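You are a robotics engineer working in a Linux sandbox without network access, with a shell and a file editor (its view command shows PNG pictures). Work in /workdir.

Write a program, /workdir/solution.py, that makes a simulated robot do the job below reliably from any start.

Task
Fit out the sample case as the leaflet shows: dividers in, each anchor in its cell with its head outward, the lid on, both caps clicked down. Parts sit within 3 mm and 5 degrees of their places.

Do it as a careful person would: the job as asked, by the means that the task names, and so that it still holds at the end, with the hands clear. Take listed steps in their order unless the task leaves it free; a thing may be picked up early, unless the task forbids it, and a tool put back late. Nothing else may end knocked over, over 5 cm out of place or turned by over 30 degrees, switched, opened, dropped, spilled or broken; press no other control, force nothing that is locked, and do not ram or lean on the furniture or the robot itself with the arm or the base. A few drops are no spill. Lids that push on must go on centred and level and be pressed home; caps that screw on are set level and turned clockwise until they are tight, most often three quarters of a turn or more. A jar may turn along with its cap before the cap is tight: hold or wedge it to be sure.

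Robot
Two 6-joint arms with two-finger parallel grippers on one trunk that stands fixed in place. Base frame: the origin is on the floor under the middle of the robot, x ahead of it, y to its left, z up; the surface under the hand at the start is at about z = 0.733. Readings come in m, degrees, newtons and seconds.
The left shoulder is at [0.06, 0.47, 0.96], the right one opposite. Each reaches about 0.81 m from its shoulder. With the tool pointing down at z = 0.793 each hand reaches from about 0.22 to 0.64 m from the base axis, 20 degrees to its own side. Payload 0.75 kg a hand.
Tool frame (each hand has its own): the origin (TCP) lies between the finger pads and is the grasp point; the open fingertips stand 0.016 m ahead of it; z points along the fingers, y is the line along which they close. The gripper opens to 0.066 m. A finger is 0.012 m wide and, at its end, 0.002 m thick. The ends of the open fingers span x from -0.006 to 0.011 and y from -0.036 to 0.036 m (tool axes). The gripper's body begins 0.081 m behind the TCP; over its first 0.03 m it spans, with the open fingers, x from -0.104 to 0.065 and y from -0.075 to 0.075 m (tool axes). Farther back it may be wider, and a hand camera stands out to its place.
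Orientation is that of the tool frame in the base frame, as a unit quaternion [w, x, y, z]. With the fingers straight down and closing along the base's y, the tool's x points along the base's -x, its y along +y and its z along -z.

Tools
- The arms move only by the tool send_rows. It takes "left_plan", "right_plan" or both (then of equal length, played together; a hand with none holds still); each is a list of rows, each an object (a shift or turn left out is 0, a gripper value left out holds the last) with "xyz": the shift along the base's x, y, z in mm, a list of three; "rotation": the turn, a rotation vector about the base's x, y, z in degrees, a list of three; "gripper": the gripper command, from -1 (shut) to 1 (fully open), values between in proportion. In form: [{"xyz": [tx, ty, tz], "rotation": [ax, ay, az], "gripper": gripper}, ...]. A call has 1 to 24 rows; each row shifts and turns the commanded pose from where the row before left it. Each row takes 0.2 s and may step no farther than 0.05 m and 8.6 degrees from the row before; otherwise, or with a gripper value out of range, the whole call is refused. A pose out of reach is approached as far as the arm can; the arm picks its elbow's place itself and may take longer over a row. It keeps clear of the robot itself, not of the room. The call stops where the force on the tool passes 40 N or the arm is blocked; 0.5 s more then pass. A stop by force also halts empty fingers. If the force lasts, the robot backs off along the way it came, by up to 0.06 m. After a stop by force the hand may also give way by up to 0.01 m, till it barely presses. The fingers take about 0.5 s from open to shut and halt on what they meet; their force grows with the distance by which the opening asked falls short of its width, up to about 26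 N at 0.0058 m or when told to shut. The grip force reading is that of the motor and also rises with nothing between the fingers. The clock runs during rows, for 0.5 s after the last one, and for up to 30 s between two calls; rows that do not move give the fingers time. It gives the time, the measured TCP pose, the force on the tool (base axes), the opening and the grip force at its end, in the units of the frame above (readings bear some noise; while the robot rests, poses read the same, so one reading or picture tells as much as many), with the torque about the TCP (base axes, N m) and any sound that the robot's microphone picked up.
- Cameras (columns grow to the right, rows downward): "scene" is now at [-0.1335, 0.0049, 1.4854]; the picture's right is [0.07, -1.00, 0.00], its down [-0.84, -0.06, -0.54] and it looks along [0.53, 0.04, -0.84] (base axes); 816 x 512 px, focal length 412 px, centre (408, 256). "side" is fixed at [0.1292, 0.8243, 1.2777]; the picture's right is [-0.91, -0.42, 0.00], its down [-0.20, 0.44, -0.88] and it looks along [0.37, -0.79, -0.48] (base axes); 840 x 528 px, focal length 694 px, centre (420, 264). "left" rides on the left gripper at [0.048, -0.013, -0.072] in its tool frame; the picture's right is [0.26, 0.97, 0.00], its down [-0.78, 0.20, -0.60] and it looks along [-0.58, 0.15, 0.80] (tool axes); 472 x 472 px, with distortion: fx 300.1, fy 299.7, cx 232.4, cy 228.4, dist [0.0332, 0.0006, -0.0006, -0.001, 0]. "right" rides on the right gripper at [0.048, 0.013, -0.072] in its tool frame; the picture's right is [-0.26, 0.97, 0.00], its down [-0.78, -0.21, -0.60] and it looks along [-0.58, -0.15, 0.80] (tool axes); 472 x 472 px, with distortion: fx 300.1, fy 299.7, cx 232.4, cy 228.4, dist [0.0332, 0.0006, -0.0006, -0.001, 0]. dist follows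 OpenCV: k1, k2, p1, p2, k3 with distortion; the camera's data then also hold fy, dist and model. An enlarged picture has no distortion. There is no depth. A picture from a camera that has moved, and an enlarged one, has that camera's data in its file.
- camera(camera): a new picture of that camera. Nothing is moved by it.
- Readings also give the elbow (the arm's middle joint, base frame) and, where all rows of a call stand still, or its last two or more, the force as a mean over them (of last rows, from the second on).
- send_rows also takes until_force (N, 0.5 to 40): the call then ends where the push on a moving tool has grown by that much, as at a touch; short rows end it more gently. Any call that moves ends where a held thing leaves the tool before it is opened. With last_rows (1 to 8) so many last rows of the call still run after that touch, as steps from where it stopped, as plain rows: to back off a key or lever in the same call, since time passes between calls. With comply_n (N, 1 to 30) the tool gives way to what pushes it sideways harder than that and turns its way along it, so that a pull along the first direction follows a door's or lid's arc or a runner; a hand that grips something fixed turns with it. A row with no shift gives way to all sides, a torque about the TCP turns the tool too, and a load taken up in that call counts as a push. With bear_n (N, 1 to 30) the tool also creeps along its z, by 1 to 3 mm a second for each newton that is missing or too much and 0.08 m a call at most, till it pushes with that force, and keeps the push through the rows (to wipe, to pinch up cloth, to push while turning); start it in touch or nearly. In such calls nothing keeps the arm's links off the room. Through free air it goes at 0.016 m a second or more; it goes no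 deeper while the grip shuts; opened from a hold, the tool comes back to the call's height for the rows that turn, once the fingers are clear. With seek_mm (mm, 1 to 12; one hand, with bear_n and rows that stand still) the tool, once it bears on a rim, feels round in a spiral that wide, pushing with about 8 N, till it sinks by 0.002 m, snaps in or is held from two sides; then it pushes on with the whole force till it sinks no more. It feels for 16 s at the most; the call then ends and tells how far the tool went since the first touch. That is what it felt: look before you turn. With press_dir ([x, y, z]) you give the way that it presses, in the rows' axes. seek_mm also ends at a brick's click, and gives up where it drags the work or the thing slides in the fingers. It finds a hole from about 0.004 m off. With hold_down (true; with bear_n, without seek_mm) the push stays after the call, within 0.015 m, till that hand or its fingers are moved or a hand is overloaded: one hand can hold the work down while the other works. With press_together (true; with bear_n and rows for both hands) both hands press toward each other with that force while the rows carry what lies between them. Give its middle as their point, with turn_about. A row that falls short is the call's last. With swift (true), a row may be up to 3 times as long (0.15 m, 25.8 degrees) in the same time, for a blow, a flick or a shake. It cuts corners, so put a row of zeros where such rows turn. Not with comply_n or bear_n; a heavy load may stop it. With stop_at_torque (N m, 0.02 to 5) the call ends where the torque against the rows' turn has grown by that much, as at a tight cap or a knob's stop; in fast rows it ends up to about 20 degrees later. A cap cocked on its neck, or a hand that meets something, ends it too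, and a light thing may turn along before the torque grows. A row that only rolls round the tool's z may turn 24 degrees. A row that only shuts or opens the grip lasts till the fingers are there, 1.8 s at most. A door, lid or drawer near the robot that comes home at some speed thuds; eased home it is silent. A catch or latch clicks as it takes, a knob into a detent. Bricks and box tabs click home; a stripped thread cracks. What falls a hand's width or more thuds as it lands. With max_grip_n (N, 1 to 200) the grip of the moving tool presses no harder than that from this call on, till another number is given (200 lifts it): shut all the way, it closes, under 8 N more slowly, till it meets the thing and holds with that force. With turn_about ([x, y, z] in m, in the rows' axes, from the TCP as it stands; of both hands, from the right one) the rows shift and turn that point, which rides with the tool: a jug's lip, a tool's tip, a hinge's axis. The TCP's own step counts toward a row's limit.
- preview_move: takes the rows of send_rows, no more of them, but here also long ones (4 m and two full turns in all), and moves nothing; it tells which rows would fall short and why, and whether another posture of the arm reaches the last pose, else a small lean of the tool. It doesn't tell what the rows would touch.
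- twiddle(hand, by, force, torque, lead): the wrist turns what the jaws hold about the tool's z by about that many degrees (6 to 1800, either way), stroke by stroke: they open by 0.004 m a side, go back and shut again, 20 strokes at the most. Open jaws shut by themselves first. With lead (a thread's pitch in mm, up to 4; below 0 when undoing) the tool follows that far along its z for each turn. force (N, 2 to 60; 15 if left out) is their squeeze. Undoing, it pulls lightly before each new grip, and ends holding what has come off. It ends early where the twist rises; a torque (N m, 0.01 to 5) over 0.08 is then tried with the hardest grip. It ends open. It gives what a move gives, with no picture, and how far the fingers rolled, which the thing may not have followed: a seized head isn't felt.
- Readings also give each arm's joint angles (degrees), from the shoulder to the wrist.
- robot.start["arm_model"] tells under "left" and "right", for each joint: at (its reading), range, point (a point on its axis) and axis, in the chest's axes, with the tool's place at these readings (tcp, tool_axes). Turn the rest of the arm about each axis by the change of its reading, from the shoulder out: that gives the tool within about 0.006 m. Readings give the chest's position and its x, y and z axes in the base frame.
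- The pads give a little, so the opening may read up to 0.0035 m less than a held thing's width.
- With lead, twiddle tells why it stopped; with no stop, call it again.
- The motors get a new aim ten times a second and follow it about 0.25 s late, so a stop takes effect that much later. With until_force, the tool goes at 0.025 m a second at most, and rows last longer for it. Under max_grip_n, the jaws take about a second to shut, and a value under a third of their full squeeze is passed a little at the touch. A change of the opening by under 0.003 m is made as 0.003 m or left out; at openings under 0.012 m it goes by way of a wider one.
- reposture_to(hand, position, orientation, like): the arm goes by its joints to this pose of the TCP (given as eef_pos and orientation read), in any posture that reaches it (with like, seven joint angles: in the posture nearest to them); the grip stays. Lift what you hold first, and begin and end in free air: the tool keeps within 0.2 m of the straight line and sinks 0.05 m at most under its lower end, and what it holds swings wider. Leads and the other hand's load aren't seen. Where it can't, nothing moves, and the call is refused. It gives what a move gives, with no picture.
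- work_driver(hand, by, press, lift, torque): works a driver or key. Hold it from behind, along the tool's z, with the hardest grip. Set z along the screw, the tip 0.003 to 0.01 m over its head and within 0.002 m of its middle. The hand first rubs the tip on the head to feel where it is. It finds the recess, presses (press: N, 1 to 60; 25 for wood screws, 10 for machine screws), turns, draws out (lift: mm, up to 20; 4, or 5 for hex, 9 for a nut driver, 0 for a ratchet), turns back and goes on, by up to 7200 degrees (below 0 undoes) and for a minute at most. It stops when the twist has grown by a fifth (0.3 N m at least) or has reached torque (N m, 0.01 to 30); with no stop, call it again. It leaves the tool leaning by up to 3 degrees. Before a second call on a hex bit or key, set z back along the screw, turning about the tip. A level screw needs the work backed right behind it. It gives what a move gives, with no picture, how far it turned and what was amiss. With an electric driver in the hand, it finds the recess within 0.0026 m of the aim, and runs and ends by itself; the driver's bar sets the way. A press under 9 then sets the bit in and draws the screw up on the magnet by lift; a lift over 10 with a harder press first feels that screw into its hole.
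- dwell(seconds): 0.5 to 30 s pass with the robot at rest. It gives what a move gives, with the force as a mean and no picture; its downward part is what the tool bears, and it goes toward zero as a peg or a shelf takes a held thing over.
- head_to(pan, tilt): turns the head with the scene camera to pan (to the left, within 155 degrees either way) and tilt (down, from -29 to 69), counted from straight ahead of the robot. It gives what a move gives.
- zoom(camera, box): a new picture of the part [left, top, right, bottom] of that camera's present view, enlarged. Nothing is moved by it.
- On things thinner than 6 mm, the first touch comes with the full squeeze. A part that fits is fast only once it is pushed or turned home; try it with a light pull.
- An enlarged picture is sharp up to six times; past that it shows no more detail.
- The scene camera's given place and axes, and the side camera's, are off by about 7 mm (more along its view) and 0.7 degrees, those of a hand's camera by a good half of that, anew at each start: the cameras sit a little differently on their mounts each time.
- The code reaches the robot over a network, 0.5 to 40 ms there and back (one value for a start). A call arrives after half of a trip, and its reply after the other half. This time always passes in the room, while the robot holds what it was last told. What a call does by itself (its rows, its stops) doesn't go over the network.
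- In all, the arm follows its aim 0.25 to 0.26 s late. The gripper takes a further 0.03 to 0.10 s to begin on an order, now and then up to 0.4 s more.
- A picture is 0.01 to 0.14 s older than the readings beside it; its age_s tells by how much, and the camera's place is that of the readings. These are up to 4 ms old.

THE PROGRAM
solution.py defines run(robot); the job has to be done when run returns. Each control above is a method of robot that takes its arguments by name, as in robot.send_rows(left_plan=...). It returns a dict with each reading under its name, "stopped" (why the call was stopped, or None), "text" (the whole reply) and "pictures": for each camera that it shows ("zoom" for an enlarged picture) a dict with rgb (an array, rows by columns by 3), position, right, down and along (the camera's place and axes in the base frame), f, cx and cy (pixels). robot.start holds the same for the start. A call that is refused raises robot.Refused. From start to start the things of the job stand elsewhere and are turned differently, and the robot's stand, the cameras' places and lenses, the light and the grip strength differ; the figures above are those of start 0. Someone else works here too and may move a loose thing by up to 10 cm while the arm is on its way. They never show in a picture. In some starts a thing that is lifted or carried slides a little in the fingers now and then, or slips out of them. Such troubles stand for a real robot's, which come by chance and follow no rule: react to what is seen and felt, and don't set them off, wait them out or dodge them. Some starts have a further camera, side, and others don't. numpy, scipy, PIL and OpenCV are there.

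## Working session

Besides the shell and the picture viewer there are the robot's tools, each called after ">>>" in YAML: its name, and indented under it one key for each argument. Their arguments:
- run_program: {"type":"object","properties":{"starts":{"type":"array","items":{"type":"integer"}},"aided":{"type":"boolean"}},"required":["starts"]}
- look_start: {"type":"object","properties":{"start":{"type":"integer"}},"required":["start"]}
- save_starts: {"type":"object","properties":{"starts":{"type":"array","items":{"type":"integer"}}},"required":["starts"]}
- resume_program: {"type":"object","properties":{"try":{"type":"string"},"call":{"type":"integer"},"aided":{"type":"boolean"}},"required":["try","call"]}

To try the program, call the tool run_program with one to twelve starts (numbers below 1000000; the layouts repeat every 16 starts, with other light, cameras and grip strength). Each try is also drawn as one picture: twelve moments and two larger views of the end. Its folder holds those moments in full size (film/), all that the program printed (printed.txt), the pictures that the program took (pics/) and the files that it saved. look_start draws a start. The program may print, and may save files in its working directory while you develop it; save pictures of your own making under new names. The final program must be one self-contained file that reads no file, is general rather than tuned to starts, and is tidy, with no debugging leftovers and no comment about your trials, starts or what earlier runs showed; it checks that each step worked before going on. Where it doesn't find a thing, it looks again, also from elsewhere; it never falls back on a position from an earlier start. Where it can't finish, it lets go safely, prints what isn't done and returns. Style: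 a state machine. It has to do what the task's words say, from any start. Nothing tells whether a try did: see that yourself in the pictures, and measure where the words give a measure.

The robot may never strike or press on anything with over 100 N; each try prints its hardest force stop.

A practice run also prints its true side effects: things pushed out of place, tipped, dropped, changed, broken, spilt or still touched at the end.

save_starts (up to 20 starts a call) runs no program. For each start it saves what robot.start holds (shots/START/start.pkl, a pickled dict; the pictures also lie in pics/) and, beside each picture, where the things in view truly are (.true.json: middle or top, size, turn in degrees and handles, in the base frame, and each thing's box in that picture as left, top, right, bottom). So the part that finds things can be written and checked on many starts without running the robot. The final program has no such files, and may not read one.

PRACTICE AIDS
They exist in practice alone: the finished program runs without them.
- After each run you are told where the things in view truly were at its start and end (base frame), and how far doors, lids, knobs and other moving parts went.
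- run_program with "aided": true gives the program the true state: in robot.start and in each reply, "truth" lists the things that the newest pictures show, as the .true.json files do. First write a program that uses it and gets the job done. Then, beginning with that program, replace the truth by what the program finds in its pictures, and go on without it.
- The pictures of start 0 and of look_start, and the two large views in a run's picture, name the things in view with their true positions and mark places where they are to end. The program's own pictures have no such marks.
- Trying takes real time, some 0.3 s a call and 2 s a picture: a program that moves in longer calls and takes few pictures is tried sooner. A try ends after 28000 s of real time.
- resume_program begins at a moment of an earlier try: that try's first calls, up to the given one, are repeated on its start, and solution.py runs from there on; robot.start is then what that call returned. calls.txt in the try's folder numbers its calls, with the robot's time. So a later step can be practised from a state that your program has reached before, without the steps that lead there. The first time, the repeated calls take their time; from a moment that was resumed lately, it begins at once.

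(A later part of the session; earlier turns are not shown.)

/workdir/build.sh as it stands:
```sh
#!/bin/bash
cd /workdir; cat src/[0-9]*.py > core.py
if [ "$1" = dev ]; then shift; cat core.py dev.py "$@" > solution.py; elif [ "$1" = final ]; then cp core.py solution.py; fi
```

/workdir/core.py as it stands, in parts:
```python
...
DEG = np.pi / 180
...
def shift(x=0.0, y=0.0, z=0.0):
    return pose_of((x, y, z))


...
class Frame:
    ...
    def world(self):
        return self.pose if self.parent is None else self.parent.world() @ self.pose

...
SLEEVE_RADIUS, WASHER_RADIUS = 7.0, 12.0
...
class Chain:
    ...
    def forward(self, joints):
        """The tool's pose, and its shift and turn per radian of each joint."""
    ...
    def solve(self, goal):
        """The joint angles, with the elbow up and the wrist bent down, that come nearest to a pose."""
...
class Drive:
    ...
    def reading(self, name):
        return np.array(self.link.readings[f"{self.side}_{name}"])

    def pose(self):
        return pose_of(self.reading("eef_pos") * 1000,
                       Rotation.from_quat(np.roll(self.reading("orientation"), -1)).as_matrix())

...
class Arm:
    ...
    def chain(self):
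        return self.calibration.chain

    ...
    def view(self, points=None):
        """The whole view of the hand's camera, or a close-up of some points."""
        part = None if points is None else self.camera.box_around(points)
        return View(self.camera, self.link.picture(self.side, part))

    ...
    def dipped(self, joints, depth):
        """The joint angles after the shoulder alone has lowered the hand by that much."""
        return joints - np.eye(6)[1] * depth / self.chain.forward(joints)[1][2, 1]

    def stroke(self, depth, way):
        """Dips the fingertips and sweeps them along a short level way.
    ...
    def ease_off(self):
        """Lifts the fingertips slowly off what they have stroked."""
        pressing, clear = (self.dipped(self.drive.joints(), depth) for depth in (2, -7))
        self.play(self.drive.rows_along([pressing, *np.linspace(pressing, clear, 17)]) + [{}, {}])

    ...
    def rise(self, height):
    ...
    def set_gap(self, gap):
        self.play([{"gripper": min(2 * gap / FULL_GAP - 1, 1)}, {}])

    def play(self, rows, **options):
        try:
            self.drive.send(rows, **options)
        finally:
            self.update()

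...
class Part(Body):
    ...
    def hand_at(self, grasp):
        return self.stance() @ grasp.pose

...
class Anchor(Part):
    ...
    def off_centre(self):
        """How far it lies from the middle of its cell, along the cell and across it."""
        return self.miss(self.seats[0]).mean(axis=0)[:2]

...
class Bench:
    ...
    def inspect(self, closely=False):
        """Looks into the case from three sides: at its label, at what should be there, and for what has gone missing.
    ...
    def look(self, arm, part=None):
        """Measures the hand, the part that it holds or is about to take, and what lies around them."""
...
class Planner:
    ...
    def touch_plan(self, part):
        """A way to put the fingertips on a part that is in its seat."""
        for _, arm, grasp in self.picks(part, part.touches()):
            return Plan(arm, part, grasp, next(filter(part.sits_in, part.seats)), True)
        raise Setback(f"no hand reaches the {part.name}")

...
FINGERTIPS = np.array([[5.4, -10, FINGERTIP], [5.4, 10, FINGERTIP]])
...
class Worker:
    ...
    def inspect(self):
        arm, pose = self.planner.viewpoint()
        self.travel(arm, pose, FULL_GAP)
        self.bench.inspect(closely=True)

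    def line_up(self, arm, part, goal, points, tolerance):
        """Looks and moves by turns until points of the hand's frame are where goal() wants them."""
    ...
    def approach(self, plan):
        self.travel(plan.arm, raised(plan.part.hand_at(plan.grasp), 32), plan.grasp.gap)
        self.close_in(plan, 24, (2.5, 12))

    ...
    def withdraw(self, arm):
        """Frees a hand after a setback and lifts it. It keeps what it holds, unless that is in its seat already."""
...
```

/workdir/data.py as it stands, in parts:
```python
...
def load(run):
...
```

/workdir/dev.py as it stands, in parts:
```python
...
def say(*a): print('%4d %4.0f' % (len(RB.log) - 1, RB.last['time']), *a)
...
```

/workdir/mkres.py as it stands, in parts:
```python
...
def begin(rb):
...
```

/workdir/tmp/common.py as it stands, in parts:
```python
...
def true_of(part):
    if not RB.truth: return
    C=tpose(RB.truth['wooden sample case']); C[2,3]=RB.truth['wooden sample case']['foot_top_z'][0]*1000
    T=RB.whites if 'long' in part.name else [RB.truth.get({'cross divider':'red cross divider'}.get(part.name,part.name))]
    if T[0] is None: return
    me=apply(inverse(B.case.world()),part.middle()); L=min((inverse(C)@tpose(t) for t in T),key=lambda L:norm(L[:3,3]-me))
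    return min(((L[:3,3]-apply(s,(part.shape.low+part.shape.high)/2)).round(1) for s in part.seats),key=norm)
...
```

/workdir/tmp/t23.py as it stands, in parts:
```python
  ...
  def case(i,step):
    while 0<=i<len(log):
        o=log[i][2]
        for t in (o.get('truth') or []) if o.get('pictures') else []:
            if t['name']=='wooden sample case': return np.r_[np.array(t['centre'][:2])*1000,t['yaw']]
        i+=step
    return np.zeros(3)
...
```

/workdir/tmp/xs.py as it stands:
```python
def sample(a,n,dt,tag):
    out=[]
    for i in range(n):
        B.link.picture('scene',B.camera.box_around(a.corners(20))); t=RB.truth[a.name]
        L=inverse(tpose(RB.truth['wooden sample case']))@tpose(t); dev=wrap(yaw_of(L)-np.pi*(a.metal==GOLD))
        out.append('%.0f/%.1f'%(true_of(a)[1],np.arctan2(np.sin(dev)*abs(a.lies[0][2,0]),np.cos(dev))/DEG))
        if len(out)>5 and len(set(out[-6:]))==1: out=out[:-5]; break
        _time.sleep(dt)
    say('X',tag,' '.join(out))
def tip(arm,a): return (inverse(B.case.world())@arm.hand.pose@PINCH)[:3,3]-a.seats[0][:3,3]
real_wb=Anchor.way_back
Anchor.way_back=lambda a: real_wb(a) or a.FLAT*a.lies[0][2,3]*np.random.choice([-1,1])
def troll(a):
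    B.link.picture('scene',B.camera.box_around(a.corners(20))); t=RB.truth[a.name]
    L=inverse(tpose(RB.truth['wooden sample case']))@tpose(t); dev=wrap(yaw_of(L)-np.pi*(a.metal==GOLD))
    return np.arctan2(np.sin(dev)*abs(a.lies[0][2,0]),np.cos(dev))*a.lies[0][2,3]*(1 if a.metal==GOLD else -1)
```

```bash
cd /workdir && ./py - <<'EOF'
import pickle
log=pickle.load(open('runs/041_start140/log.pkl','rb'))
print([(i,o['snap'][-1]['what']) for i,(n,k,o) in enumerate(log) if 'snap' in o])
EOF
sed -i '/^real_wb/d; /^Anchor.way_back/d' tmp/xs.py; cat tmp/x1.py | head -50; sed -n 1,42p dev.py
```

```text
[(8, ('survey',)), (38, ('look', 'left', None, (), {})), (42, ('look', 'left', None, (), {})), (46, ('look', 'left', None, (), {})), (62, ('look', 'right', None, (), {})), (66, ('look', 'right', None, (), {})), (70, ('look', 'right', None, (), {})), (74, ('survey',)), (80, ('inspect',)), (86, ('look', 'left', 'gold hook anchor', (), {})), (89, ('look', 'left', 'gold hook anchor', (), {})), (97, ('look', 'left', 'gold hook anchor', (), {})), (100, ('look', 'left', 'gold hook anchor', (), {})), (105, ('look', 'left', 'gold hook anchor', (), {})), (110, ('look', 'left', 'gold stud anchor', (), {})), (114, ('look', 'left', 'gold stud anchor', (), {})), (120, ('look', 'left', 'gold stud anchor', (), {})), (123, ('look', 'left', 'gold stud anchor', (), {})), (128, ('look', 'left', 'gold stud anchor', (), {})), (132, ('look', 'left', 'silver dome anchor', (), {})), (138, ('look', 'left', 'silver dome anchor', (), {})), (144, ('look', 'left', 'silver dome anchor', (), {})), (147, ('look', 'left', 'silver dome anchor', (), {})), (152, ('look', 'left', 'silver dome anchor', (), {})), (157, ('survey',)), (163, ('inspect',)), (168, ('look', 'left', 'first cap', (), {})), (174, ('look',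 'left', 'first cap', (), {})), (180, ('look', 'left', 'first cap', (), {})), (183, ('look', 'left', 'first cap', (), {})), (188, ('look', 'left', 'first cap', (), {})), (194, ('look', 'right', 'second cap', (), {})), (200, ('look', 'right', 'second cap', (), {})), (207, ('look', 'right', 'second cap', (), {})), (210, ('look', 'right', 'second cap', (), {})), (215, ('look', 'right', 'second cap', (), {})), (219, ('survey',)), (225, ('inspect',)), (230, ('look', 'right', 'case', (), {})), (234, ('look', 'right', 'case', (), {})), (263, ('look', 'right', 'case', (), {})), (267, ('survey',)), (273, ('inspect',)), (278, ('look', 'right', 'cross divider', (), {})), (281, ('look', 'right', 'cross divider', (), {})), (284, ('look', 'right', 'cross divider', (), {})), (290, ('look', 'right', 'cross divider', (), {})), (294, ('look', 'right', 'cross divider', (), {})), (300, ('look', 'right', 'cross divider', (), {})), (304, ('look', 'right', 'cross divider', (), {})), (308, ('look', 'right', 'cross divider', (), {})), (312, ('look', 'right', 'cross divider', (), {})), (316, ('look', 'right', 'cross divider', (), {})), (320, ('look', 'right', 'cross divider', (), {})), (326, ('look', 'right', 'cross divider', (), {})), (330, ('look', 'right', 'cross divider', (), {})), (334, ('look', 'right', 'cross divider', (), {})), (338, ('look', 'right', 'cross divider', (), {})), (343, ('look', 'right', 'cross divider', (), {})), (350, ('look', 'right', 'long divider 1', (), {})), (353, ('look', 'right', 'long divider 1', (), {})), (359, ('look', 'right', 'long divider 1', (), {})), (363, ('look', 'right', 'long divider 1', (), {})), (367, ('look', 'right', 'long divider 1', (), {})), (371, ('look', 'right', 'long divider 1', (), {})), (375, ('look', 'right', 'long divider 1', (), {})), (379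, ('look', 'right', 'long divider 1', (), {})), (384, ('look', 'right', 'long divider 1', (), {})), (389, ('look', 'right', 'long divider 2', (), {})), (393, ('look', 'right', 'long divider 2', (), {})), (399, ('look', 'right', 'long divider 2', (), {})), (403, ('look', 'right', 'long divider 2', (), {})), (409, ('look', 'right', 'long divider 2', (), {})), (413, ('look', 'right', 'long divider 2', (), {})), (417, ('look', 'right', 'long divider 2', (), {})), (421, ('look', 'right', 'long divider 2', (), {})), (426, ('look', 'right', 'long divider 2', (), {})), (431, ('look', 'right', 'long divider 3', (), {})), (435, ('look', 'right', 'long divider 3', (), {})), (439, ('look', 'right', 'long divider 3', (), {})), (445, ('look', 'right', 'long divider 3', (), {})), (449, ('look', 'right', 'long divider 3', (), {})), (456, ('look', 'right', 'long divider 3', (), {})), (461, ('look', 'right', 'long divider 3', (), {})), (465, ('look', 'right', 'long divider 3', (), {})), (469, ('look', 'right', 'long divider 3', (), {})), (473, ('look', 'right', 'long divider 3', (), {})), (478, ('look', 'right', 'long divider 3', (), {})), (483, ('look', 'right', 'long divider 4', (), {})), (486, ('look', 'right', 'long divider 4', (), {})), (490, ('look', 'right', 'long divider 4', (), {})), (496, ('look', 'right', 'long divider 4', (), {})), (500, ('look', 'right', 'long divider 4', (), {})), (505, ('look', 'right', 'long divider 4', (), {})), (509, ('look', 'right', 'long divider 4', (), {})), (513, ('look', 'right', 'long divider 4', (), {})), (517, ('look', 'right', 'long divider 4', (), {})), (522, ('look', 'right', 'long divider 4', (), {})), (530, ('look', 'left', 'gold eye anchor', (), {})), (533, ('look', 'left', 'gold eye anchor', (), {})), (539, ('look', 'left', 'gold eye anchor',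 (), {})), (543, ('look', 'left', 'gold eye anchor', (), {})), (546, ('look', 'left', 'gold eye anchor', (), {})), (551, ('look', 'left', 'gold eye anchor', (), {})), (556, ('look', 'left', 'gold eye anchor', (), {})), (562, ('look', 'left', 'gold hook anchor', (), {})), (568, ('look', 'left', 'gold hook anchor', (), {})), (574, ('look', 'left', 'gold hook anchor', (), {})), (578, ('look', 'left', 'gold hook anchor', (), {})), (581, ('look', 'left', 'gold hook anchor', (), {})), (586, ('look', 'left', 'gold hook anchor', (), {})), (591, ('look', 'left', 'gold hook anchor', (), {})), (597, ('look', 'left', 'gold dome anchor', (), {})), (601, ('look', 'left', 'gold dome anchor', (), {})), (608, ('look', 'left', 'gold dome anchor', (), {})), (612, ('look', 'left', 'gold dome anchor', (), {})), (615, ('look', 'left', 'gold dome anchor', (), {})), (622, ('look', 'left', 'gold dome anchor', (), {})), (628, ('look', 'left', 'gold dome anchor', (), {})), (633, ('look', 'left', 'gold dome anchor', (), {})), (638, ('look', 'left', 'gold stud anchor', (), {})), (643, ('look', 'left', 'gold stud anchor', (), {})), (649, ('look', 'left', 'gold stud anchor', (), {})), (653, ('look', 'left', 'gold stud anchor', (), {})), (656, ('look', 'left', 'gold stud anchor', (), {})), (661, ('look', 'left', 'gold stud anchor', (), {})), (666, ('look', 'left', 'gold stud anchor', (), {})), (672, ('look', 'left', 'gold countersunk anchor', (), {})), (677, ('look', 'left', 'gold countersunk anchor', (), {})), (683, ('look', 'left', 'gold countersunk anchor', (), {})), (687, ('look', 'left', 'gold countersunk anchor', (), {})), (690, ('look', 'left', 'gold countersunk anchor', (), {})), (696, ('look', 'left', 'gold countersunk anchor', (), {})), (701, ('look', 'left', 'gold countersunk anchor', (), {})),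 (707, ('look', 'left', 'silver eye anchor', (), {})), (711, ('look', 'left', 'silver eye anchor', (), {})), (718, ('look', 'left', 'silver eye anchor', (), {})), (722, ('look', 'left', 'silver eye anchor', (), {})), (725, ('look', 'left', 'silver eye anchor', (), {})), (732, ('look', 'left', 'silver eye anchor', (), {})), (737, ('look', 'left', 'silver eye anchor', (), {})), (743, ('look', 'left', 'silver hook anchor', (), {})), (747, ('look', 'left', 'silver hook anchor', (), {})), (753, ('look', 'left', 'silver hook anchor', (), {})), (756, ('look', 'left', 'silver hook anchor', (), {})), (761, ('look', 'left', 'silver hook anchor', (), {})), (765, ('look', 'left', 'silver hook anchor', (), {})), (769, ('look', 'left', 'silver hook anchor', (), {})), (775, ('look', 'left', 'silver hook anchor', (), {})), (779, ('look', 'left', 'silver hook anchor', (), {})), (782, ('look', 'left', 'silver hook anchor', (), {})), (789, ('look', 'left', 'silver hook anchor', (), {})), (796, ('look', 'left', 'silver hook anchor', (), {})), (803, ('look', 'left', 'silver hook anchor', (), {})), (810, ('look', 'left', 'silver hook anchor', (), {})), (815, ('look', 'left', 'silver hook anchor', (), {})), (821, ('look', 'left', 'silver dome anchor', (), {})), (825, ('look', 'left', 'silver dome anchor', (), {})), (832, ('look', 'left', 'silver dome anchor', (), {})), (836, ('look', 'left', 'silver dome anchor', (), {})), (839, ('look', 'left', 'silver dome anchor', (), {})), (846, ('look', 'left', 'silver dome anchor', (), {})), (853, ('look', 'left', 'silver dome anchor', (), {})), (858, ('look', 'left', 'silver dome anchor', (), {})), (864, ('look', 'left', 'silver stud anchor', (), {})), (868, ('look', 'left', 'silver stud anchor', (), {})), (873, ('look', 'left', 'silver stud anchor', (),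 {})), (880, ('look', 'left', 'silver stud anchor', (), {})), (884, ('look', 'left', 'silver stud anchor', (), {})), (887, ('look', 'left', 'silver stud anchor', (), {})), (894, ('look', 'left', 'silver stud anchor', (), {})), (899, ('look', 'left', 'silver stud anchor', (), {})), (904, ('look', 'left', 'silver countersunk anchor', (), {})), (907, ('look', 'left', 'silver countersunk anchor', (), {})), (913, ('look', 'left', 'silver countersunk anchor', (), {})), (917, ('look', 'left', 'silver countersunk anchor', (), {})), (920, ('look', 'left', 'silver countersunk anchor', (), {})), (927, ('look', 'left', 'silver countersunk anchor', (), {})), (934, ('look', 'left', 'silver countersunk anchor', (), {})), (939, ('look', 'left', 'silver countersunk anchor', (), {})), (945, ('inspect',)), (951, ('look', 'left', 'gold dome anchor', (), {})), (954, ('look', 'left', 'gold dome anchor', (), {})), (961, ('look', 'left', 'gold dome anchor', (), {})), (965, ('look', 'left', 'gold dome anchor', (), {})), (969, ('look', 'left', 'gold dome anchor', (), {})), (973, ('look', 'left', 'gold dome anchor', (), {})), (978, ('look', 'left', 'gold dome anchor', (), {})), (986, ('look', 'right', 'silver dome anchor', (), {})), (990, ('look', 'right', 'silver dome anchor', (), {})), (993, ('look', 'right', 'silver dome anchor', (), {})), (998, ('look', 'right', 'silver dome anchor', (), {})), (1002, ('look', 'right', 'silver dome anchor', (), {})), (1007, ('look', 'right', 'silver dome anchor', (), {})), (1015, ('inspect',)), (1021, ('look', 'right', 'lid', (), {})), (1027, ('look', 'right', 'lid', (), {})), (1033, ('look', 'right', 'lid', (), {})), (1039, ('look', 'right', 'lid', (), {})), (1043, ('look', 'right', 'lid', (), {})), (1047, ('look', 'right', 'lid', (), {})), (1051, ('look', 'right',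 'lid', (), {})), (1055, ('look', 'right', 'lid', (), {})), (1059, ('look', 'right', 'lid', (), {})), (1064, ('look', 'right', 'lid', (), {})), (1071, ('inspect',)), (1077, ('look', 'left', 'first cap', (), {})), (1083, ('look', 'left', 'first cap', (), {})), (1089, ('look', 'left', 'first cap', (), {})), (1093, ('look', 'left', 'first cap', (), {})), (1097, ('look', 'left', 'first cap', (), {})), (1101, ('look', 'left', 'first cap', (), {})), (1105, ('look', 'left', 'first cap', (), {})), (1109, ('look', 'left', 'first cap', (), {})), (1115, ('look', 'left', 'first cap', (), {})), (1120, ('look', 'left', 'first cap', (), {})), (1125, ('look', 'left', 'first cap', (), {})), (1128, ('look', 'left', 'first cap', (), {})), (1133, ('look', 'left', 'first cap', (), {})), (1144, ('look', 'left', 'first cap', (), {})), (1151, ('look', 'right', 'second cap', (), {})), (1157, ('look', 'right', 'second cap', (), {})), (1160, ('look', 'right', 'second cap', (), {})), (1166, ('look', 'right', 'second cap', (), {})), (1170, ('look', 'right', 'second cap', (), {})), (1174, ('look', 'right', 'second cap', (), {})), (1178, ('look', 'right', 'second cap', (), {})), (1182, ('look', 'right', 'second cap', (), {})), (1186, ('look', 'right', 'second cap', (), {})), (1192, ('look', 'right', 'second cap', (), {})), (1197, ('look', 'right', 'second cap', (), {})), (1202, ('look', 'right', 'second cap', (), {})), (1205, ('look', 'right', 'second cap', (), {})), (1211, ('look', 'right', 'second cap', (), {})), (1225, ('look', 'right', 'second cap', (), {})), (1231, ('inspect',))]

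def main(rb):
    begin(rb); B.inspect(closely=True); real=Anchor.off_centre
    for k in (1,8,0,4,6):
        a=J.part=B.anchors[k]
        for push in (5,-5):
            Anchor.off_centre=lambda s: real(s)+[0,push]
            W.roll_to_centre(P.touch_plan(a))
            Anchor.off_centre=real
            W.roll_to_centre(P.touch_plan(a))
    W.inspect()

# ------------------------------------------------------------------------------- development only
import pickle as _pk, time as _time, traceback as _tb, sys as _sys
np.set_printoptions(precision=2, suppress=True, linewidth=220)
U = spread(1, 1, 1, 1, 1, 1)
class Log:
    def __init__(s, robot):
        s.r = robot; s.log = [('start', {}, s.strip(robot.start))]; s.start = robot.start; s.Refused = robot.Refused; s.last = robot.start; s.tag = ''; s.truth = {}; s.note(robot.start)
    def note(s, r):
        T = r.get('truth') or []
        for t in T:
            if 'white' not in t['name']: s.truth[t['name']] = t
        s.whites = [t for t in T if 'white' in t['name']] or getattr(s, 'whites', [])
    def strip(s, r):
        o = {k: v for k, v in r.items() if k != 'pictures'}
        o['pictures'] = {c: {**{k: v for k, v in p.items() if k != 'rgb'}, 'shape': p['rgb'].shape} for c, p in r.get('pictures', {}).items()}
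        return o
    def __getattr__(s, n):
        def f(**k):
            t = _time.time()
            r = getattr(s.r, n)(**k)
            o = s.strip(r); o['wall'] = _time.time() - t; o['tag'] = s.tag
            s.log.append((n, k, o))
            if 'left_eef_pos' in r: s.last = r
            if r.get('pictures'): s.note(r)
            for l in r['text'].split('\n'):
                if 'sound' in l.lower() or 'heard' in l.lower(): say('   SOUND', l)
            if r.get('stopped'): say('   STOPPED', r['stopped'])
            return r
        return f
    def save(s): _pk.dump(s.log, open('log.pkl', 'wb'))
def say(*a): print('%4d %4.0f' % (len(RB.log) - 1, RB.last['time']), *a)
def overlay(fit, name):
    ims = []
    for view in dict.fromkeys(o.view for o in fit.outlines):
        im = np.uint8(np.clip(view.rgb[..., ::-1] * 1.25, 0, 255)).copy()
        for o in fit.outlines:
            if o.view is view:
                for p, m in zip(view.project(apply(o.body.world(), o.points)), o.misfit):
                    cv2.circle(im, (int(p[0] * 8), int(p[1] * 8)), 6, (0, 255, 0) if abs(m) < 1.5 else (255, 0, 255), -1, cv2.LINE_AA, 3)
        ims.append(cv2.copyMakeBorder(im, 0, 512 - len(im), 0, 0, cv2.BORDER_CONSTANT))
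    if ims: cv2.imwrite('o%04d%s.jpg' % (len(RB.log) - 1, name), np.hstack(ims), [cv2.IMWRITE_JPEG_QUALITY, 80])
```

```bash
cd /workdir && ./py mkres.py 041_start140 1015 && cat > tmp/x1.py <<'EOF'

def drag(a,w,gap,depths=(9.5,2.5)):
    J.part=a; plan=P.touch_plan(a); arm=plan.arm
    sink=SLEEVE_RADIUS-np.sqrt(SLEEVE_RADIUS**2-gap**2/4)
    plan=plan._replace(grasp=plan.grasp._replace(gap=gap,pose=shift(z=-sink)@plan.grasp.pose))
    way=B.case.world()[:3,:2]@np.array(w,float)
    def poised(): return arm.chain.forward(arm.dipped(arm.chain.solve(a.hand_at(plan.grasp)), -6))[0]
    W.approach(plan); W.line_up(arm,a,poised,lambda:FINGERTIPS,(1.2,1.2))
    out=['X',a.name[:-7],arm.side[0],w,gap,'from',a.off_centre().round(1),'roll %.1f'%troll(a),'tip',tip(arm,a).round(1)]
    for d in depths:
        arm.stroke(d,way); B.look(arm,a)
        out+=['|',a.off_centre().round(1),'tip',tip(arm,a).round(1),'F',arm.drive.reading('force').round()]
    arm.ease_off(); arm.rise(20); B.look(arm,a)
    say(*out,'=>',a.off_centre().round(1),true_of(a),'roll %.1f'%troll(a))
def main(rb):
    begin(rb); B.inspect(closely=True)
    for k,w,gap in ((2,(-2.5,0),3.5),(7,(2.5,0),3.5),(3,(-2,0),3.5),(3,(2,0),8),(2,(0,2),8),(2,(0,-2),8),(7,(0,2),8),(7,(0,-2),8)):
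        try: drag(B.anchors[k],w,gap)
        except Setback as s: say('X setback',s); [W.withdraw(a) for a in B.arms]
    W.inspect()
EOF
./build.sh dev tmp/common.py tmp/res.py tmp/xs.py tmp/x1.py; sed -n 50,100p dev.py
```

```text
        return r
    setattr(cls, name, f)
def compare(bench):
    if not RB.truth: return
    P = [(a, RB.truth[a.name]) for a in bench.anchors if a.found and a.name in RB.truth]
    A = np.array([a.world()[:2, 3] for a, t in P]) @ [1, 1j]; B = np.array([t['centre'][:2] for a, t in P]) @ [1000, 1000j]
    r = np.sum((A - A.mean()) * np.conj(B - B.mean())); r /= abs(r)
    say('vs truth: mm', np.abs(A - A.mean() - (B - B.mean()) * r).round(1), 'deg', np.array([wrap(yaw_of(a.world()) - np.angle(r) - t['yaw'] * DEG) / DEG for a, t in P]).round(0))
_real_run = globals().get('run')
def run(robot):
    global RB
    RB = Log(robot); t = _time.time(); c = _time.process_time()
    try: (globals().get('main') or _real_run)(RB)
    except Exception: print('CRASH'); _tb.print_exc(file=_sys.stdout)
    say('END wall %.0f cpu %.0f' % (_time.time() - t, _time.process_time() - c))
    RB.save(); print('\n' * 3 + ' ' * 2500)
def frames_of(b):
    F = {p.name: p for p in b.parts}; F['scene'] = b.camera; F['platform'] = b.platform
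    for a in b.arms: F.update({a.side + k: getattr(a, k) for k in ('hand', 'forearm', 'camera', 'grip')}); F.update({a.side + 'f%d' % i: f for i, f in enumerate(a.fingers)})
    return F
def snap(b, *what):
    F = frames_of(b); N = {id(f): n for n, f in F.items()}
    RB.log[-1][2].setdefault('snap', []).append(dict(what=what, frames={n: (f.pose, N.get(id(f.parent)), getattr(f, 'found', None), getattr(f, "last_tint", None)) for n, f in F.items()},
        arms={a.side: (a.calibration.errors, a.calibration.covariance, a.correction, N.get(id(a.held))) for a in b.arms}, table=b.table))
hook(Bench, 'look', before=lambda s, arm, part=None, *a, **k: snap(s, 'look', arm.side, part and part.name, a, k))
```

>>> resume_program:
  try: "041_start140"
  call: 1015
  aided: true

```text
start 140: the program ran to its end; ended at 1850 s after 283 calls; force stops 0; side effects: none; picture: runs/042_start140/film.png
truly, at the start (base frame, m): wooden sample case middle [0.446, -0.032, 0.75], turned -92.0 degrees; red cross divider middle [0.282, -0.378, 0.748], turned -90.0 degrees; white long divider middle [0.308, -0.378, 0.748], turned -90.0 degrees; white long divider middle [0.334, -0.377, 0.748], turned -90.0 degrees; white long divider middle [0.36, -0.377, 0.748], turned -90.0 degrees; white long divider middle [0.386, -0.377, 0.748], turned -90.0 degrees; gold countersunk anchor middle [0.478, 0.313, 0.734], turned 92.0 degrees; gold stud anchor middle [0.319, 0.189, 0.735], turned 97.0 degrees; gold dome anchor middle [0.534, 0.353, 0.735], turned -102.0 degrees; gold hook anchor middle [0.392, 0.178, 0.736], turned 75.0 degrees; gold eye anchor middle [0.298, 0.319, 0.736], turned 99.0 degrees; silver countersunk anchor middle [0.377, 0.337, 0.734],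 turned -83.0 degrees; silver stud anchor middle [0.544, 0.231, 0.735], turned 94.0 degrees; silver dome anchor middle [0.251, 0.121, 0.735], turned -89.0 degrees; silver hook anchor middle [0.498, 0.196, 0.736], turned -86.0 degrees; silver eye anchor middle [0.423, 0.314, 0.736], turned 92.0 degrees
truly, at the end (base frame, m): wooden sample case middle [0.363, 0.037, 0.75], turned -93.0 degrees; red cross divider middle [0.363, 0.037, 0.745], turned -3.0 degrees; white long divider middle [0.308, 0.04, 0.745], turned -93.0 degrees; white long divider middle [0.344, 0.039, 0.745], turned -93.0 degrees; white long divider middle [0.381, 0.036, 0.745], turned -93.0 degrees; white long divider middle [0.416, 0.035, 0.745], turned -93.0 degrees; gold countersunk anchor middle [0.293, 0.097, 0.741], turned 89.0 degrees; gold stud anchor middle [0.329, 0.094, 0.741], turned 87.0 degrees; gold dome anchor middle [0.363, 0.09, 0.741], turned 90.0 degrees; gold hook anchor middle [0.401, 0.091, 0.742], turned -2.0 degrees; gold eye anchor middle [0.437, 0.089, 0.742], turned 110.0 degrees; silver countersunk anchor middle [0.288, -0.015, 0.74], turned -93.0 degrees; silver stud anchor middle [0.324, -0.016, 0.741], turned -93.0 degrees; silver dome anchor middle [0.358, -0.015, 0.741], turned -7.0 degrees; silver hook anchor middle [0.395, -0.019, 0.742], turned 177.0 degrees; silver eye anchor middle [0.431, -0.022, 0.742], turned -90.0 degrees
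```

```bash
cd /workdir && grep -E " X |CRASH|Error|INSPECT" runs/042_start140/printed.txt | sed 's/  */ /g' | cut -c1-330
```

```text
 7 1438 INSPECT x [ 0.1 0.2 2.8 0.1 -0.5 0.2 -0.4 -2.5 -0.2 0.3] y [ 0.3 0.3 -1.1 0.1 0.3 -0.5 -0.4 -1.4 -0.3 0.4] not seated ['lid', 'first cap', 'second cap']
 36 1482 X gold dome l (-2.5, 0) 3.5 from [ 2.5 -1.2] roll 0.0 tip [ 5.6 0.3 12.6] | [ 2.4 -1.2] tip [ 2.8 -2.1 6. ] F [-4. 3. 6.] | [ 2.3 -1.3] tip [ 2.2 -2.5 6. ] F [-2. 3. 4.] => [ 2.3 -1.4] [ 2.5 -1.8 -0.2] roll 0.0
 75 1543 X silver dome r (2.5, 0) 3.5 from [-2.5 -1.5] roll -7.7 tip [-4.5 0.7 13.9] | [-2.4 -1.5] tip [-0.3 -1.7 5.7] F [-3. -4. 2.] | [-2.3 -1.6] tip [ 0.5 -1.9 5.8] F [-0. 0. 3.] => [-2.3 -1.6] [-2.3 -2.2 -0.2] roll -7.7
 114 1606 X gold stud l (-2, 0) 3.5 from [-0. -0.1] roll -0.3 tip [ 2.3 1.3 12.7] | [-0.4 0.2] tip [ 0.5 -0. 6.1] F [ 1. -2. 4.] | [-0.5 0.3] tip [ 0.2 -0.1 6.1] F [0. 0. 4.] => [-0.3 0.3] [ 0.4 -0.9 -0.1] roll 0.0
 144 1642 X gold stud l (2, 0) 8 from [0.1 0.2] roll 0.0 tip [ 3.1 1.7 12.1] | [-0.4 0.2] tip [0.9 0.4 4.5] F [-1. 5. 4.] | [0.1 0.3] tip [2.1 0.6 4.4] F [1. 1. 6.] => [0.3 0.3] [ 0.4 -0.9 -0.1] roll 0.0
 178 1683 X gold dome l (0, 2) 8 from [ 2.5 -1.4] roll 0.0 tip [ 5. 1.3 11.7] | [ 2.2 -1.4] tip [ 2.4 -1. 4.5] F [-4. 5. 6.] | [ 2.3 -1.1] tip [ 2.7 -0.7 4.4] F [-5. 6. 7.] => [ 2.4 -0.9] [ 2.5 -1.8 -0.2] roll 0.0
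 207 1724 X gold dome l (0, -2) 8 from [ 2.6 -0.7] roll 0.0 tip [ 5.1 1. 12.8] | [ 2.6 -1.1] tip [ 3.2 -1.6 4.6] F [-1. 3. 4.] | [ 2.5 -1.6] tip [ 3.2 -2. 4.6] F [-3. 4. 5.] => [ 2.5 -1.6] [ 2.6 -2.8 -0.2] roll 0.0
 244 1780 X silver dome r (0, 2) 8 from [-2.2 -1.6] roll -7.7 tip [-5. -0.5 10.8] | [-2.3 -1.4] tip [-4.3 -1.6 4.2] F [-1. -0. 4.] | [-2.4 -1.2] tip [-5. -1.3 4.2] F [ -8. -12. 4.] => [-2.6 -1.1] [-3.4 -1.3 -0.2] roll -7.7
 277 1836 X silver dome l (0, -2) 8 from [-2.8 -1. ] roll -7.7 tip [-1.4 -0.4 13.8] | [-3. -1.8] tip [-3. -2.8 6.4] F [-3. 3. 4.] | [-3.1 -2.3] tip [-2.9 -3.4 6.5] F [-4. 6. 4.] => [-3.1 -1.7] [-3.3 -2.3 -0.2] roll -7.7
 283 1849 INSPECT x [ 0. 0.1 2.7 0.4 -0.4 0.1 -0.5 -3.2 -0.3 0.2] y [ 0.3 0.2 -1.6 0.4 0.2 -0.5 -0.4 -1.6 -0.3 0.4] not seated ['lid', 'first cap', 'second cap']
```

```bash
cd /workdir && ./py mkres.py 041_start140 853 && cat > tmp/x1.py <<'EOF'

def st(a,tag):
    r=troll(a)/a.lies[0][2,3]/DEG; arm=B.arms[0]
    say('X',tag,true_of(a),'roll %.0f'%r,RB.truth[a.name]['yaw'],RB.truth[a.name].get('foot_top_z'),'gap %.1f'%arm.gap,arm.drive.reading('finger_force'),(arm.drive.reading('eef_pos')*1000).round(1),arm.drive.reading('force'))
def main(rb):
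    begin(rb); a=B.anchors[7]; arm=B.arms[0]
    st(a,'before'); say(RB.truth[a.name])
    _time.sleep(2.5); st(a,'waited')
    arm.set_gap(arm.gap+3.2); st(a,'opened'); arm.view()
    _time.sleep(1); st(a,'later')
    arm.rise(30); st(a,'risen')
EOF
./build.sh dev tmp/common.py tmp/res.py tmp/xs.py tmp/x1.py
```

```text
(no output)
```

>>> resume_program:
  try: "041_start140"
  call: 853
  aided: true

```text
start 140: the program ran to its end; ended at 1183 s after 12 calls; force stops 0; side effects: none; picture: runs/043_start140/film.png
truly, at the start (base frame, m): wooden sample case middle [0.446, -0.032, 0.75], turned -92.0 degrees; red cross divider middle [0.282, -0.378, 0.748], turned -90.0 degrees; white long divider middle [0.308, -0.378, 0.748], turned -90.0 degrees; white long divider middle [0.334, -0.377, 0.748], turned -90.0 degrees; white long divider middle [0.36, -0.377, 0.748], turned -90.0 degrees; white long divider middle [0.386, -0.377, 0.748], turned -90.0 degrees; gold countersunk anchor middle [0.478, 0.313, 0.734], turned 92.0 degrees; gold stud anchor middle [0.319, 0.189, 0.735], turned 97.0 degrees; gold dome anchor middle [0.534, 0.353, 0.735], turned -102.0 degrees; gold hook anchor middle [0.392, 0.178, 0.736], turned 75.0 degrees; gold eye anchor middle [0.298, 0.319, 0.736], turned 99.0 degrees; silver countersunk anchor middle [0.377, 0.337, 0.734], turned -83.0 degrees; silver stud anchor middle [0.544, 0.231, 0.735], turned 94.0 degrees; silver dome anchor middle [0.251, 0.121, 0.735], turned -89.0 degrees; silver hook anchor middle [0.498, 0.196, 0.736], turned -86.0 degrees; silver eye anchor middle [0.423, 0.314, 0.736], turned 92.0 degrees
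truly, at the end (base frame, m): wooden sample case middle [0.363, 0.037, 0.75], turned -93.0 degrees; red cross divider middle [0.363, 0.037, 0.745], turned -3.0 degrees; white long divider middle [0.308, 0.04, 0.745], turned -93.0 degrees; white long divider middle [0.345, 0.038, 0.745], turned -93.0 degrees; white long divider middle [0.381, 0.036, 0.745], turned -93.0 degrees; white long divider middle [0.416, 0.035, 0.745], turned -93.0 degrees; gold countersunk anchor middle [0.293, 0.097, 0.741], turned 87.0 degrees; gold stud anchor middle [0.329, 0.094, 0.741], turned 60.0 degrees; gold dome anchor middle [0.368, 0.09, 0.741], turned 169.0 degrees; gold hook anchor middle [0.401, 0.091, 0.742], turned -2.0 degrees; gold eye anchor middle [0.437, 0.089, 0.742], turned 109.0 degrees; silver countersunk anchor middle [0.377, 0.337, 0.734], turned -83.0 degrees; silver stud anchor middle [0.544, 0.231, 0.735], turned 94.0 degrees; silver dome anchor middle [0.365, -0.016, 0.741], turned -7.0 degrees; silver hook anchor middle [0.395, -0.019, 0.742], turned 177.0 degrees; silver eye anchor middle [0.431, -0.022, 0.742], turned -87.0 degrees
```

```bash
cd /workdir && grep -vE "^\s*$" runs/043_start140/printed.txt | sed 's/  */ /g' | cut -c1-400
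```

```text
 5 1176 X before [ 0.6 -0.1 13.8] roll -90 -3.0 [0.74, 0.77] gap 13.1 33.1 [359.1 -16.1 768.4] [ 4.4 -4.7 -1.3]
 5 1176 {'name': 'silver dome anchor', 'centre': [0.36, -0.019, 0.755], 'size': [0.024, 0.024, 0.098], 'yaw': -3.0, 'tilt': 86, 'foot_top_z': [0.74, 0.77]}
 6 1176 X waited [ 0.6 -0.1 13.8] roll -90 -3.0 [0.74, 0.77] gap 13.1 33.1 [359.1 -16.1 768.4] [ 4.4 -4.7 -1.3]
 7 1180 gap 16.3 -> 16.3 0.0
 8 1180 X opened [-3.3 -2.3 -0.2] roll -43 -7.0 [0.726, 0.757] gap 16.3 0.0 [359.1 -16.6 768.5] [ 4.7 -6.6 -1.2]
 10 1180 X later [-2.7 4.8 -0.2] roll -43 -7.0 [0.721, 0.761] gap 16.3 0.0 [359.1 -16.6 768.5] [ 4.7 -6.6 -1.2]
 11 1183 go [350. -8. 72.] miss [-1.4 1.1 -3.8 0.1 0.2 -0.1]
 12 1183 X risen [-2.7 4.8 -0.2] roll -43 -7.0 [0.721, 0.761] gap 16.3 0.1 [357.7 -15.4 794.7] [-0.3 0.4 -5.5]
 12 1183 END wall 14 cpu 0
```

```bash
cd /workdir && cat > tmp/x1.py <<'EOF'

def st(a,tag):
    r=troll(a)/a.lies[0][2,3]/DEG; arm=B.arms[0]
    say('X',tag,true_of(a),'roll %.0f'%r,RB.truth[a.name]['yaw'],RB.truth[a.name].get('tilt'),'gap %.1f'%arm.gap,arm.drive.reading('finger_force'),(arm.drive.reading('eef_pos')*1000).round(1),arm.drive.reading('force'))
def main(rb):
    begin(rb); a=B.anchors[7]; arm=B.arms[0]
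    st(a,'before'); arm.view()
    for n in (8,4,2):
        arm.play([{'gripper':-1},{},{}],max_grip_n=n); st(a,'grip %d'%n); arm.view()
    arm.set_gap(16.3); st(a,'opened'); arm.view()
    for i in range(3): _time.sleep(0.7); st(a,'later')
EOF
./build.sh dev tmp/common.py tmp/res.py tmp/xs.py tmp/x1.py
```

```text
(no output)
```

>>> resume_program:
  try: "041_start140"
  call: 853
  aided: true

```text
start 140: the program ran to its end; ended at 1184 s after 21 calls; force stops 0; side effects: none; picture: runs/044_start140/film.png
truly, at the start (base frame, m): wooden sample case middle [0.446, -0.032, 0.75], turned -92.0 degrees; red cross divider middle [0.282, -0.378, 0.748], turned -90.0 degrees; white long divider middle [0.308, -0.378, 0.748], turned -90.0 degrees; white long divider middle [0.334, -0.377, 0.748], turned -90.0 degrees; white long divider middle [0.36, -0.377, 0.748], turned -90.0 degrees; white long divider middle [0.386, -0.377, 0.748], turned -90.0 degrees; gold countersunk anchor middle [0.478, 0.313, 0.734], turned 92.0 degrees; gold stud anchor middle [0.319, 0.189, 0.735], turned 97.0 degrees; gold dome anchor middle [0.534, 0.353, 0.735], turned -102.0 degrees; gold hook anchor middle [0.392, 0.178, 0.736], turned 75.0 degrees; gold eye anchor middle [0.298, 0.319, 0.736], turned 99.0 degrees; silver countersunk anchor middle [0.377, 0.337, 0.734], turned -83.0 degrees; silver stud anchor middle [0.544, 0.231, 0.735], turned 94.0 degrees; silver dome anchor middle [0.251, 0.121, 0.735], turned -89.0 degrees; silver hook anchor middle [0.498, 0.196, 0.736], turned -86.0 degrees; silver eye anchor middle [0.423, 0.314, 0.736], turned 92.0 degrees
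truly, at the end (base frame, m): wooden sample case middle [0.363, 0.037, 0.75], turned -93.0 degrees; red cross divider middle [0.363, 0.037, 0.745], turned -3.0 degrees; white long divider middle [0.308, 0.04, 0.745], turned -93.0 degrees; white long divider middle [0.345, 0.038, 0.745], turned -93.0 degrees; white long divider middle [0.38, 0.036, 0.745], turned -93.0 degrees; white long divider middle [0.416, 0.035, 0.745], turned -93.0 degrees; gold countersunk anchor middle [0.293, 0.096, 0.741], turned 86.0 degrees; gold stud anchor middle [0.329, 0.094, 0.741], turned 60.0 degrees; gold dome anchor middle [0.368, 0.09, 0.741], turned 169.0 degrees; gold hook anchor middle [0.401, 0.091, 0.742], turned -2.0 degrees; gold eye anchor middle [0.437, 0.089, 0.742], turned 109.0 degrees; silver countersunk anchor middle [0.377, 0.337, 0.734], turned -83.0 degrees; silver stud anchor middle [0.544, 0.231, 0.735], turned 94.0 degrees; silver dome anchor middle [0.36, -0.017, 0.741], turned -2.0 degrees; silver hook anchor middle [0.395, -0.019, 0.742], turned 177.0 degrees; silver eye anchor middle [0.431, -0.022, 0.742], turned -86.0 degrees
```

```bash
cd /workdir && grep -vE "^\s*$" runs/044_start140/printed.txt | sed 's/  */ /g' | cut -c1-400
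```

```text
 5 1176 X before [ 0.6 -0.1 13.8] roll -90 -3.0 86 gap 13.1 33.6 [359.1 -16.1 768.4] [ 4.4 -4.6 -1.6]
 8 1177 X grip 8 [ 0.6 -0.1 13.8] roll -90 -3.0 86 gap 13.8 8.3 [359.3 -16.4 768.5] [ 4.8 -6.4 -0.5]
 11 1179 X grip 4 [ 0.6 -0.1 12.8] roll -105 -2.0 86 gap 13.8 4.2 [359.2 -15.8 767.5] [ 5.4 -8.1 -1.9]
 14 1180 X grip 2 [ 0.6 -0.1 12.8] roll -105 -2.0 86 gap 13.8 3.6 [359.2 -15.8 767.5] [ 5.5 -7.5 -2.1]
 16 1181 gap 16.3 -> 16.6 0.1
 17 1181 X opened [-1.4 -0.2 -0.2] roll -105 -2.0 86 gap 16.6 0.1 [359.1 -16.1 767.9] [ 4.8 -8.2 -1.2]
 19 1181 X later [-1.4 -0.2 -0.2] roll -105 -2.0 86 gap 16.6 0.1 [359.1 -16.1 767.9] [ 4.8 -8.2 -1.2]
 20 1181 X later [-1.4 -0.2 -0.2] roll -105 -2.0 86 gap 16.6 0.1 [359.1 -16.1 767.9] [ 4.8 -8.2 -1.2]
 21 1181 X later [-1.4 -0.2 -0.2] roll -105 -2.0 86 gap 16.6 0.1 [359.1 -16.1 767.9] [ 4.8 -8.2 -1.2]
 21 1181 END wall 15 cpu 0
```

```bash
cd /workdir && ./py mkres.py 041_start140 1015 && cat > tmp/x1.py <<'EOF'

def drag(a,w,gap,depths=(9.5,2.5,2.5)):
    J.part=a; plan=P.touch_plan(a); arm=plan.arm
    sink=SLEEVE_RADIUS-np.sqrt(SLEEVE_RADIUS**2-gap**2/4)
    plan=plan._replace(grasp=plan.grasp._replace(gap=gap,pose=shift(z=-sink)@plan.grasp.pose))
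    way=B.case.world()[:3,:2]@np.array(w,float)
    def poised(): return arm.chain.forward(arm.dipped(arm.chain.solve(a.hand_at(plan.grasp)), -6))[0]
    W.approach(plan); W.line_up(arm,a,poised,lambda:FINGERTIPS,(1.2,1.2))
    out=['X',a.name[:-7],arm.side[0],w,gap,'from',a.off_centre().round(1),'roll %.1f'%troll(a),'tip',tip(arm,a).round(1)]
    for d,k in zip(depths,(3,5,8)):
        arm.stroke(d,way*k); B.look(arm,a)
        out+=['|',a.off_centre().round(1),'tip',tip(arm,a).round(1)]
    arm.ease_off(); arm.rise(20); B.look(arm,a)
    say(*out,'=>',a.off_centre().round(1),true_of(a),'roll %.1f'%troll(a),'case',B.case.pose[:2,3].round(1))
def main(rb):
    begin(rb); B.inspect(closely=True)
    for k,w,gap in ((2,(-1,0),8),(7,(1,0),8),(2,(0,1),8),(7,(0,1),8),(3,(1,0),10),(3,(-1,0),10),(8,(0,1),9),(8,(0,-1),9),(0,(1,0),9),(6,(1,0),9)):
        try: drag(B.anchors[k],w,gap)
        except Setback as s: say('X setback',s); [W.withdraw(a) for a in B.arms]
    W.inspect()
EOF
./build.sh dev tmp/common.py tmp/res.py tmp/xs.py tmp/x1.py
```

```text
(no output)
```

>>> resume_program:
  try: "041_start140"
  call: 1015
  aided: true

```text
start 140: the program ran to its end; ended at 2015 s after 387 calls; force stops 0; side effects: none; picture: runs/045_start140/film.png
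truly, at the start (base frame, m): wooden sample case middle [0.446, -0.032, 0.75], turned -92.0 degrees; red cross divider middle [0.282, -0.378, 0.748], turned -90.0 degrees; white long divider middle [0.308, -0.378, 0.748], turned -90.0 degrees; white long divider middle [0.334, -0.377, 0.748], turned -90.0 degrees; white long divider middle [0.36, -0.377, 0.748], turned -90.0 degrees; white long divider middle [0.386, -0.377, 0.748], turned -90.0 degrees; gold countersunk anchor middle [0.478, 0.313, 0.734], turned 92.0 degrees; gold stud anchor middle [0.319, 0.189, 0.735], turned 97.0 degrees; gold dome anchor middle [0.534, 0.353, 0.735], turned -102.0 degrees; gold hook anchor middle [0.392, 0.178, 0.736], turned 75.0 degrees; gold eye anchor middle [0.298, 0.319, 0.736], turned 99.0 degrees; silver countersunk anchor middle [0.377, 0.337, 0.734], turned -83.0 degrees; silver stud anchor middle [0.544, 0.231, 0.735], turned 94.0 degrees; silver dome anchor middle [0.251, 0.121, 0.735], turned -89.0 degrees; silver hook anchor middle [0.498, 0.196, 0.736], turned -86.0 degrees; silver eye anchor middle [0.423, 0.314, 0.736], turned 92.0 degrees
truly, at the end (base frame, m): wooden sample case middle [0.363, 0.037, 0.75], turned -93.0 degrees; red cross divider middle [0.363, 0.037, 0.745], turned -3.0 degrees; white long divider middle [0.309, 0.04, 0.745], turned -93.0 degrees; white long divider middle [0.345, 0.039, 0.745], turned -93.0 degrees; white long divider middle [0.38, 0.037, 0.745], turned -93.0 degrees; white long divider middle [0.416, 0.035, 0.745], turned -93.0 degrees; gold countersunk anchor middle [0.294, 0.097, 0.741], turned 89.0 degrees; gold stud anchor middle [0.33, 0.094, 0.741], turned 88.0 degrees; gold dome anchor middle [0.37,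 0.09, 0.741], turned 172.0 degrees; gold hook anchor middle [0.401, 0.091, 0.742], turned -3.0 degrees; gold eye anchor middle [0.437, 0.088, 0.742], turned 87.0 degrees; silver countersunk anchor middle [0.289, -0.015, 0.741], turned -92.0 degrees; silver stud anchor middle [0.324, -0.015, 0.741], turned -93.0 degrees; silver dome anchor middle [0.365, -0.017, 0.741], turned -7.0 degrees; silver hook anchor middle [0.396, -0.02, 0.741], turned 177.0 degrees; silver eye anchor middle [0.431, -0.022, 0.742], turned -90.0 degrees
```

```bash
cd /workdir && grep -E " X |CRASH|Error|INSPECT" runs/045_start140/printed.txt | sed 's/  */ /g' | cut -c1-330
```

```text
 7 1438 INSPECT x [ 0.1 0.2 2.9 0.2 -0.5 0.1 -0.3 -2.6 -0.3 0.3] y [ 0.3 0.3 -1.1 0.1 0.3 -0.6 -0.4 -1.4 -0.3 0.4] not seated ['lid', 'first cap', 'second cap']
 42 1492 X gold dome l (-1, 0) 8 from [ 2.6 -1.2] roll 0.0 tip [ 3.8 -0. 10.8] | [ 2.4 -1.4] tip [ 0.3 -1.3 5.1] | [ 2.3 -1.5] tip [-3. -1.6 5.5] | [ 1.6 -1.7] tip [-9.2 -1.9 6.1] => [ 1.5 -1.7] [ 1.6 -2.8 -0.2] roll 0.0 case [351.4 41.3]
 84 1560 X silver dome r (1, 0) 8 from [-2.4 -1.5] roll -7.7 tip [-4.8 -0.6 12. ] | [-2.2 -1.6] tip [-0.2 -2. 4.2] | [-1.9 -1.7] tip [ 3.4 -2.4 4.6] | [-1.1 -1.8] tip [ 9.9 -2.9 5.2] => [-1.4 -1.8] [-1.3 -2.2 -0.2] roll -7.7 case [351.4 41.4]
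 121 1621 X gold dome l (0, 1) 8 from [ 1.7 -1.7] roll 0.0 tip [ 4. -0.9 11.5] | [ 1.4 -1.5] tip [ 2.7 -1. 5. ] | [ 1.5 -1.1] tip [ 2.7 -0.3 5. ] | [2. 4.2] tip [2.9 7.3 6.2] => [1.8 4.3] [ 2.3 3.2 -0.2] roll 6.6 case [351.4 41.2]
 163 1687 X silver dome r (0, 1) 8 from [-1.2 -1.7] roll -7.7 tip [-4.1 -1.2 11.5] | [-1.2 -1.6] tip [-2.8 -0.9 4.9] | [-1.1 -0.1] tip [-3.6 1.4 5.2] | [-1.2 4.3] tip [-4.1 6.7 5.7] => [-1.3 4.4] [-1.6 3.8 -0.2] roll -7.7 case [351.5 41.3]
 198 1746 X gold stud l (1, 0) 10 from [ 0.1 -0.1] roll -0.3 tip [ 2.7 0.9 10.9] | [0.2 0.3] tip [3.1 0.6 4.3] | [0.4 0.3] tip [6.2 0.6 4.1] | [1.1 0.6] tip [12.4 0.9 4. ] => [1.2 0.6] [ 1.3 0.1 -0.1] roll 0.0 case [351.6 41.2]
 239 1795 X gold stud l (-1, 0) 10 from [1.2 0.7] roll 0.0 tip [ 4.6 1.9 11.7] | [0.7 0.6] tip [-0.3 0.5 4.6] | [0.6 0.3] tip [-3.2 0.3 5. ] | [0.2 0.1] tip [-7.7 0.4 5.3] => [0.3 0.1] [ 0.4 -0.9 -0.1] roll 0.0 case [351.6 41.2]
 278 1857 X silver stud r (0, 1) 9 from [-0.1 -0.4] roll -0.0 tip [-1.8 0.7 10.5] | [-0.2 -0.3] tip [-0.2 -0. 4.3] | [-0.2 0. ] tip [-0.5 0.1 4.1] | [-0.5 0.4] tip [-1.2 0.6 4.1] => [-0.8 0.2] [-0.6 0.8 -0.1] roll -0.0 case [351.7 41.4]
 311 1897 X silver stud r (0, -1) 9 from [-0.6 0.2] roll -0.0 tip [-3.5 0.6 11.1] | [-0.6 -0.3] tip [-1.2 -2. 4.9] | [-0.7 -0.1] tip [-1.5 -2.1 4.8] | [-0.6 -2.8] tip [-2. -6.4 5.6] => [-0.9 -0.1] [-1.5 -0.2 -0.1] roll -0.0 case [351.7 41.5]
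 349 1959 X gold eye l (1, 0) 9 from [-0.5 -0. ] roll 0.4 tip [13.2 2.3 11.8] | [-0.2 -0.3] tip [12.4 -0.2 3.1] | [ 0.2 -0.2] tip [15. 0.2 3.2] | [0.9 0. ] tip [21.1 0.3 3.2] => [0.9 0.1] [-0.8 -0.8 -0.1] roll 0.0 case [351.7 41.3]
 381 2001 X silver hook l (1, 0) 9 from [-0.6 -0.6] roll 17.5 tip [-10.3 1.1 12. ] | [-0.6 -0.6] tip [-9.6 -0.8 5.4] | [-0.4 -0.6] tip [-4.9 -0.7 5.8] | [-0.2 -0.6] tip [ 1.4 -1.1 7. ] => [-0.1 -0.6] [ 0.2 -0.1 -0.3] roll 17.5 case [351.7 41.3]
 387 2014 INSPECT x [ 0.8 0.2 2.3 0.4 -0.5 0.1 -0.2 -1.5 -1. 0.2] y [ 0.1 0.2 4.4 0.2 0.2 -0.6 -0.5 4.6 0. 0.4] not seated ['lid', 'first cap', 'second cap']
```

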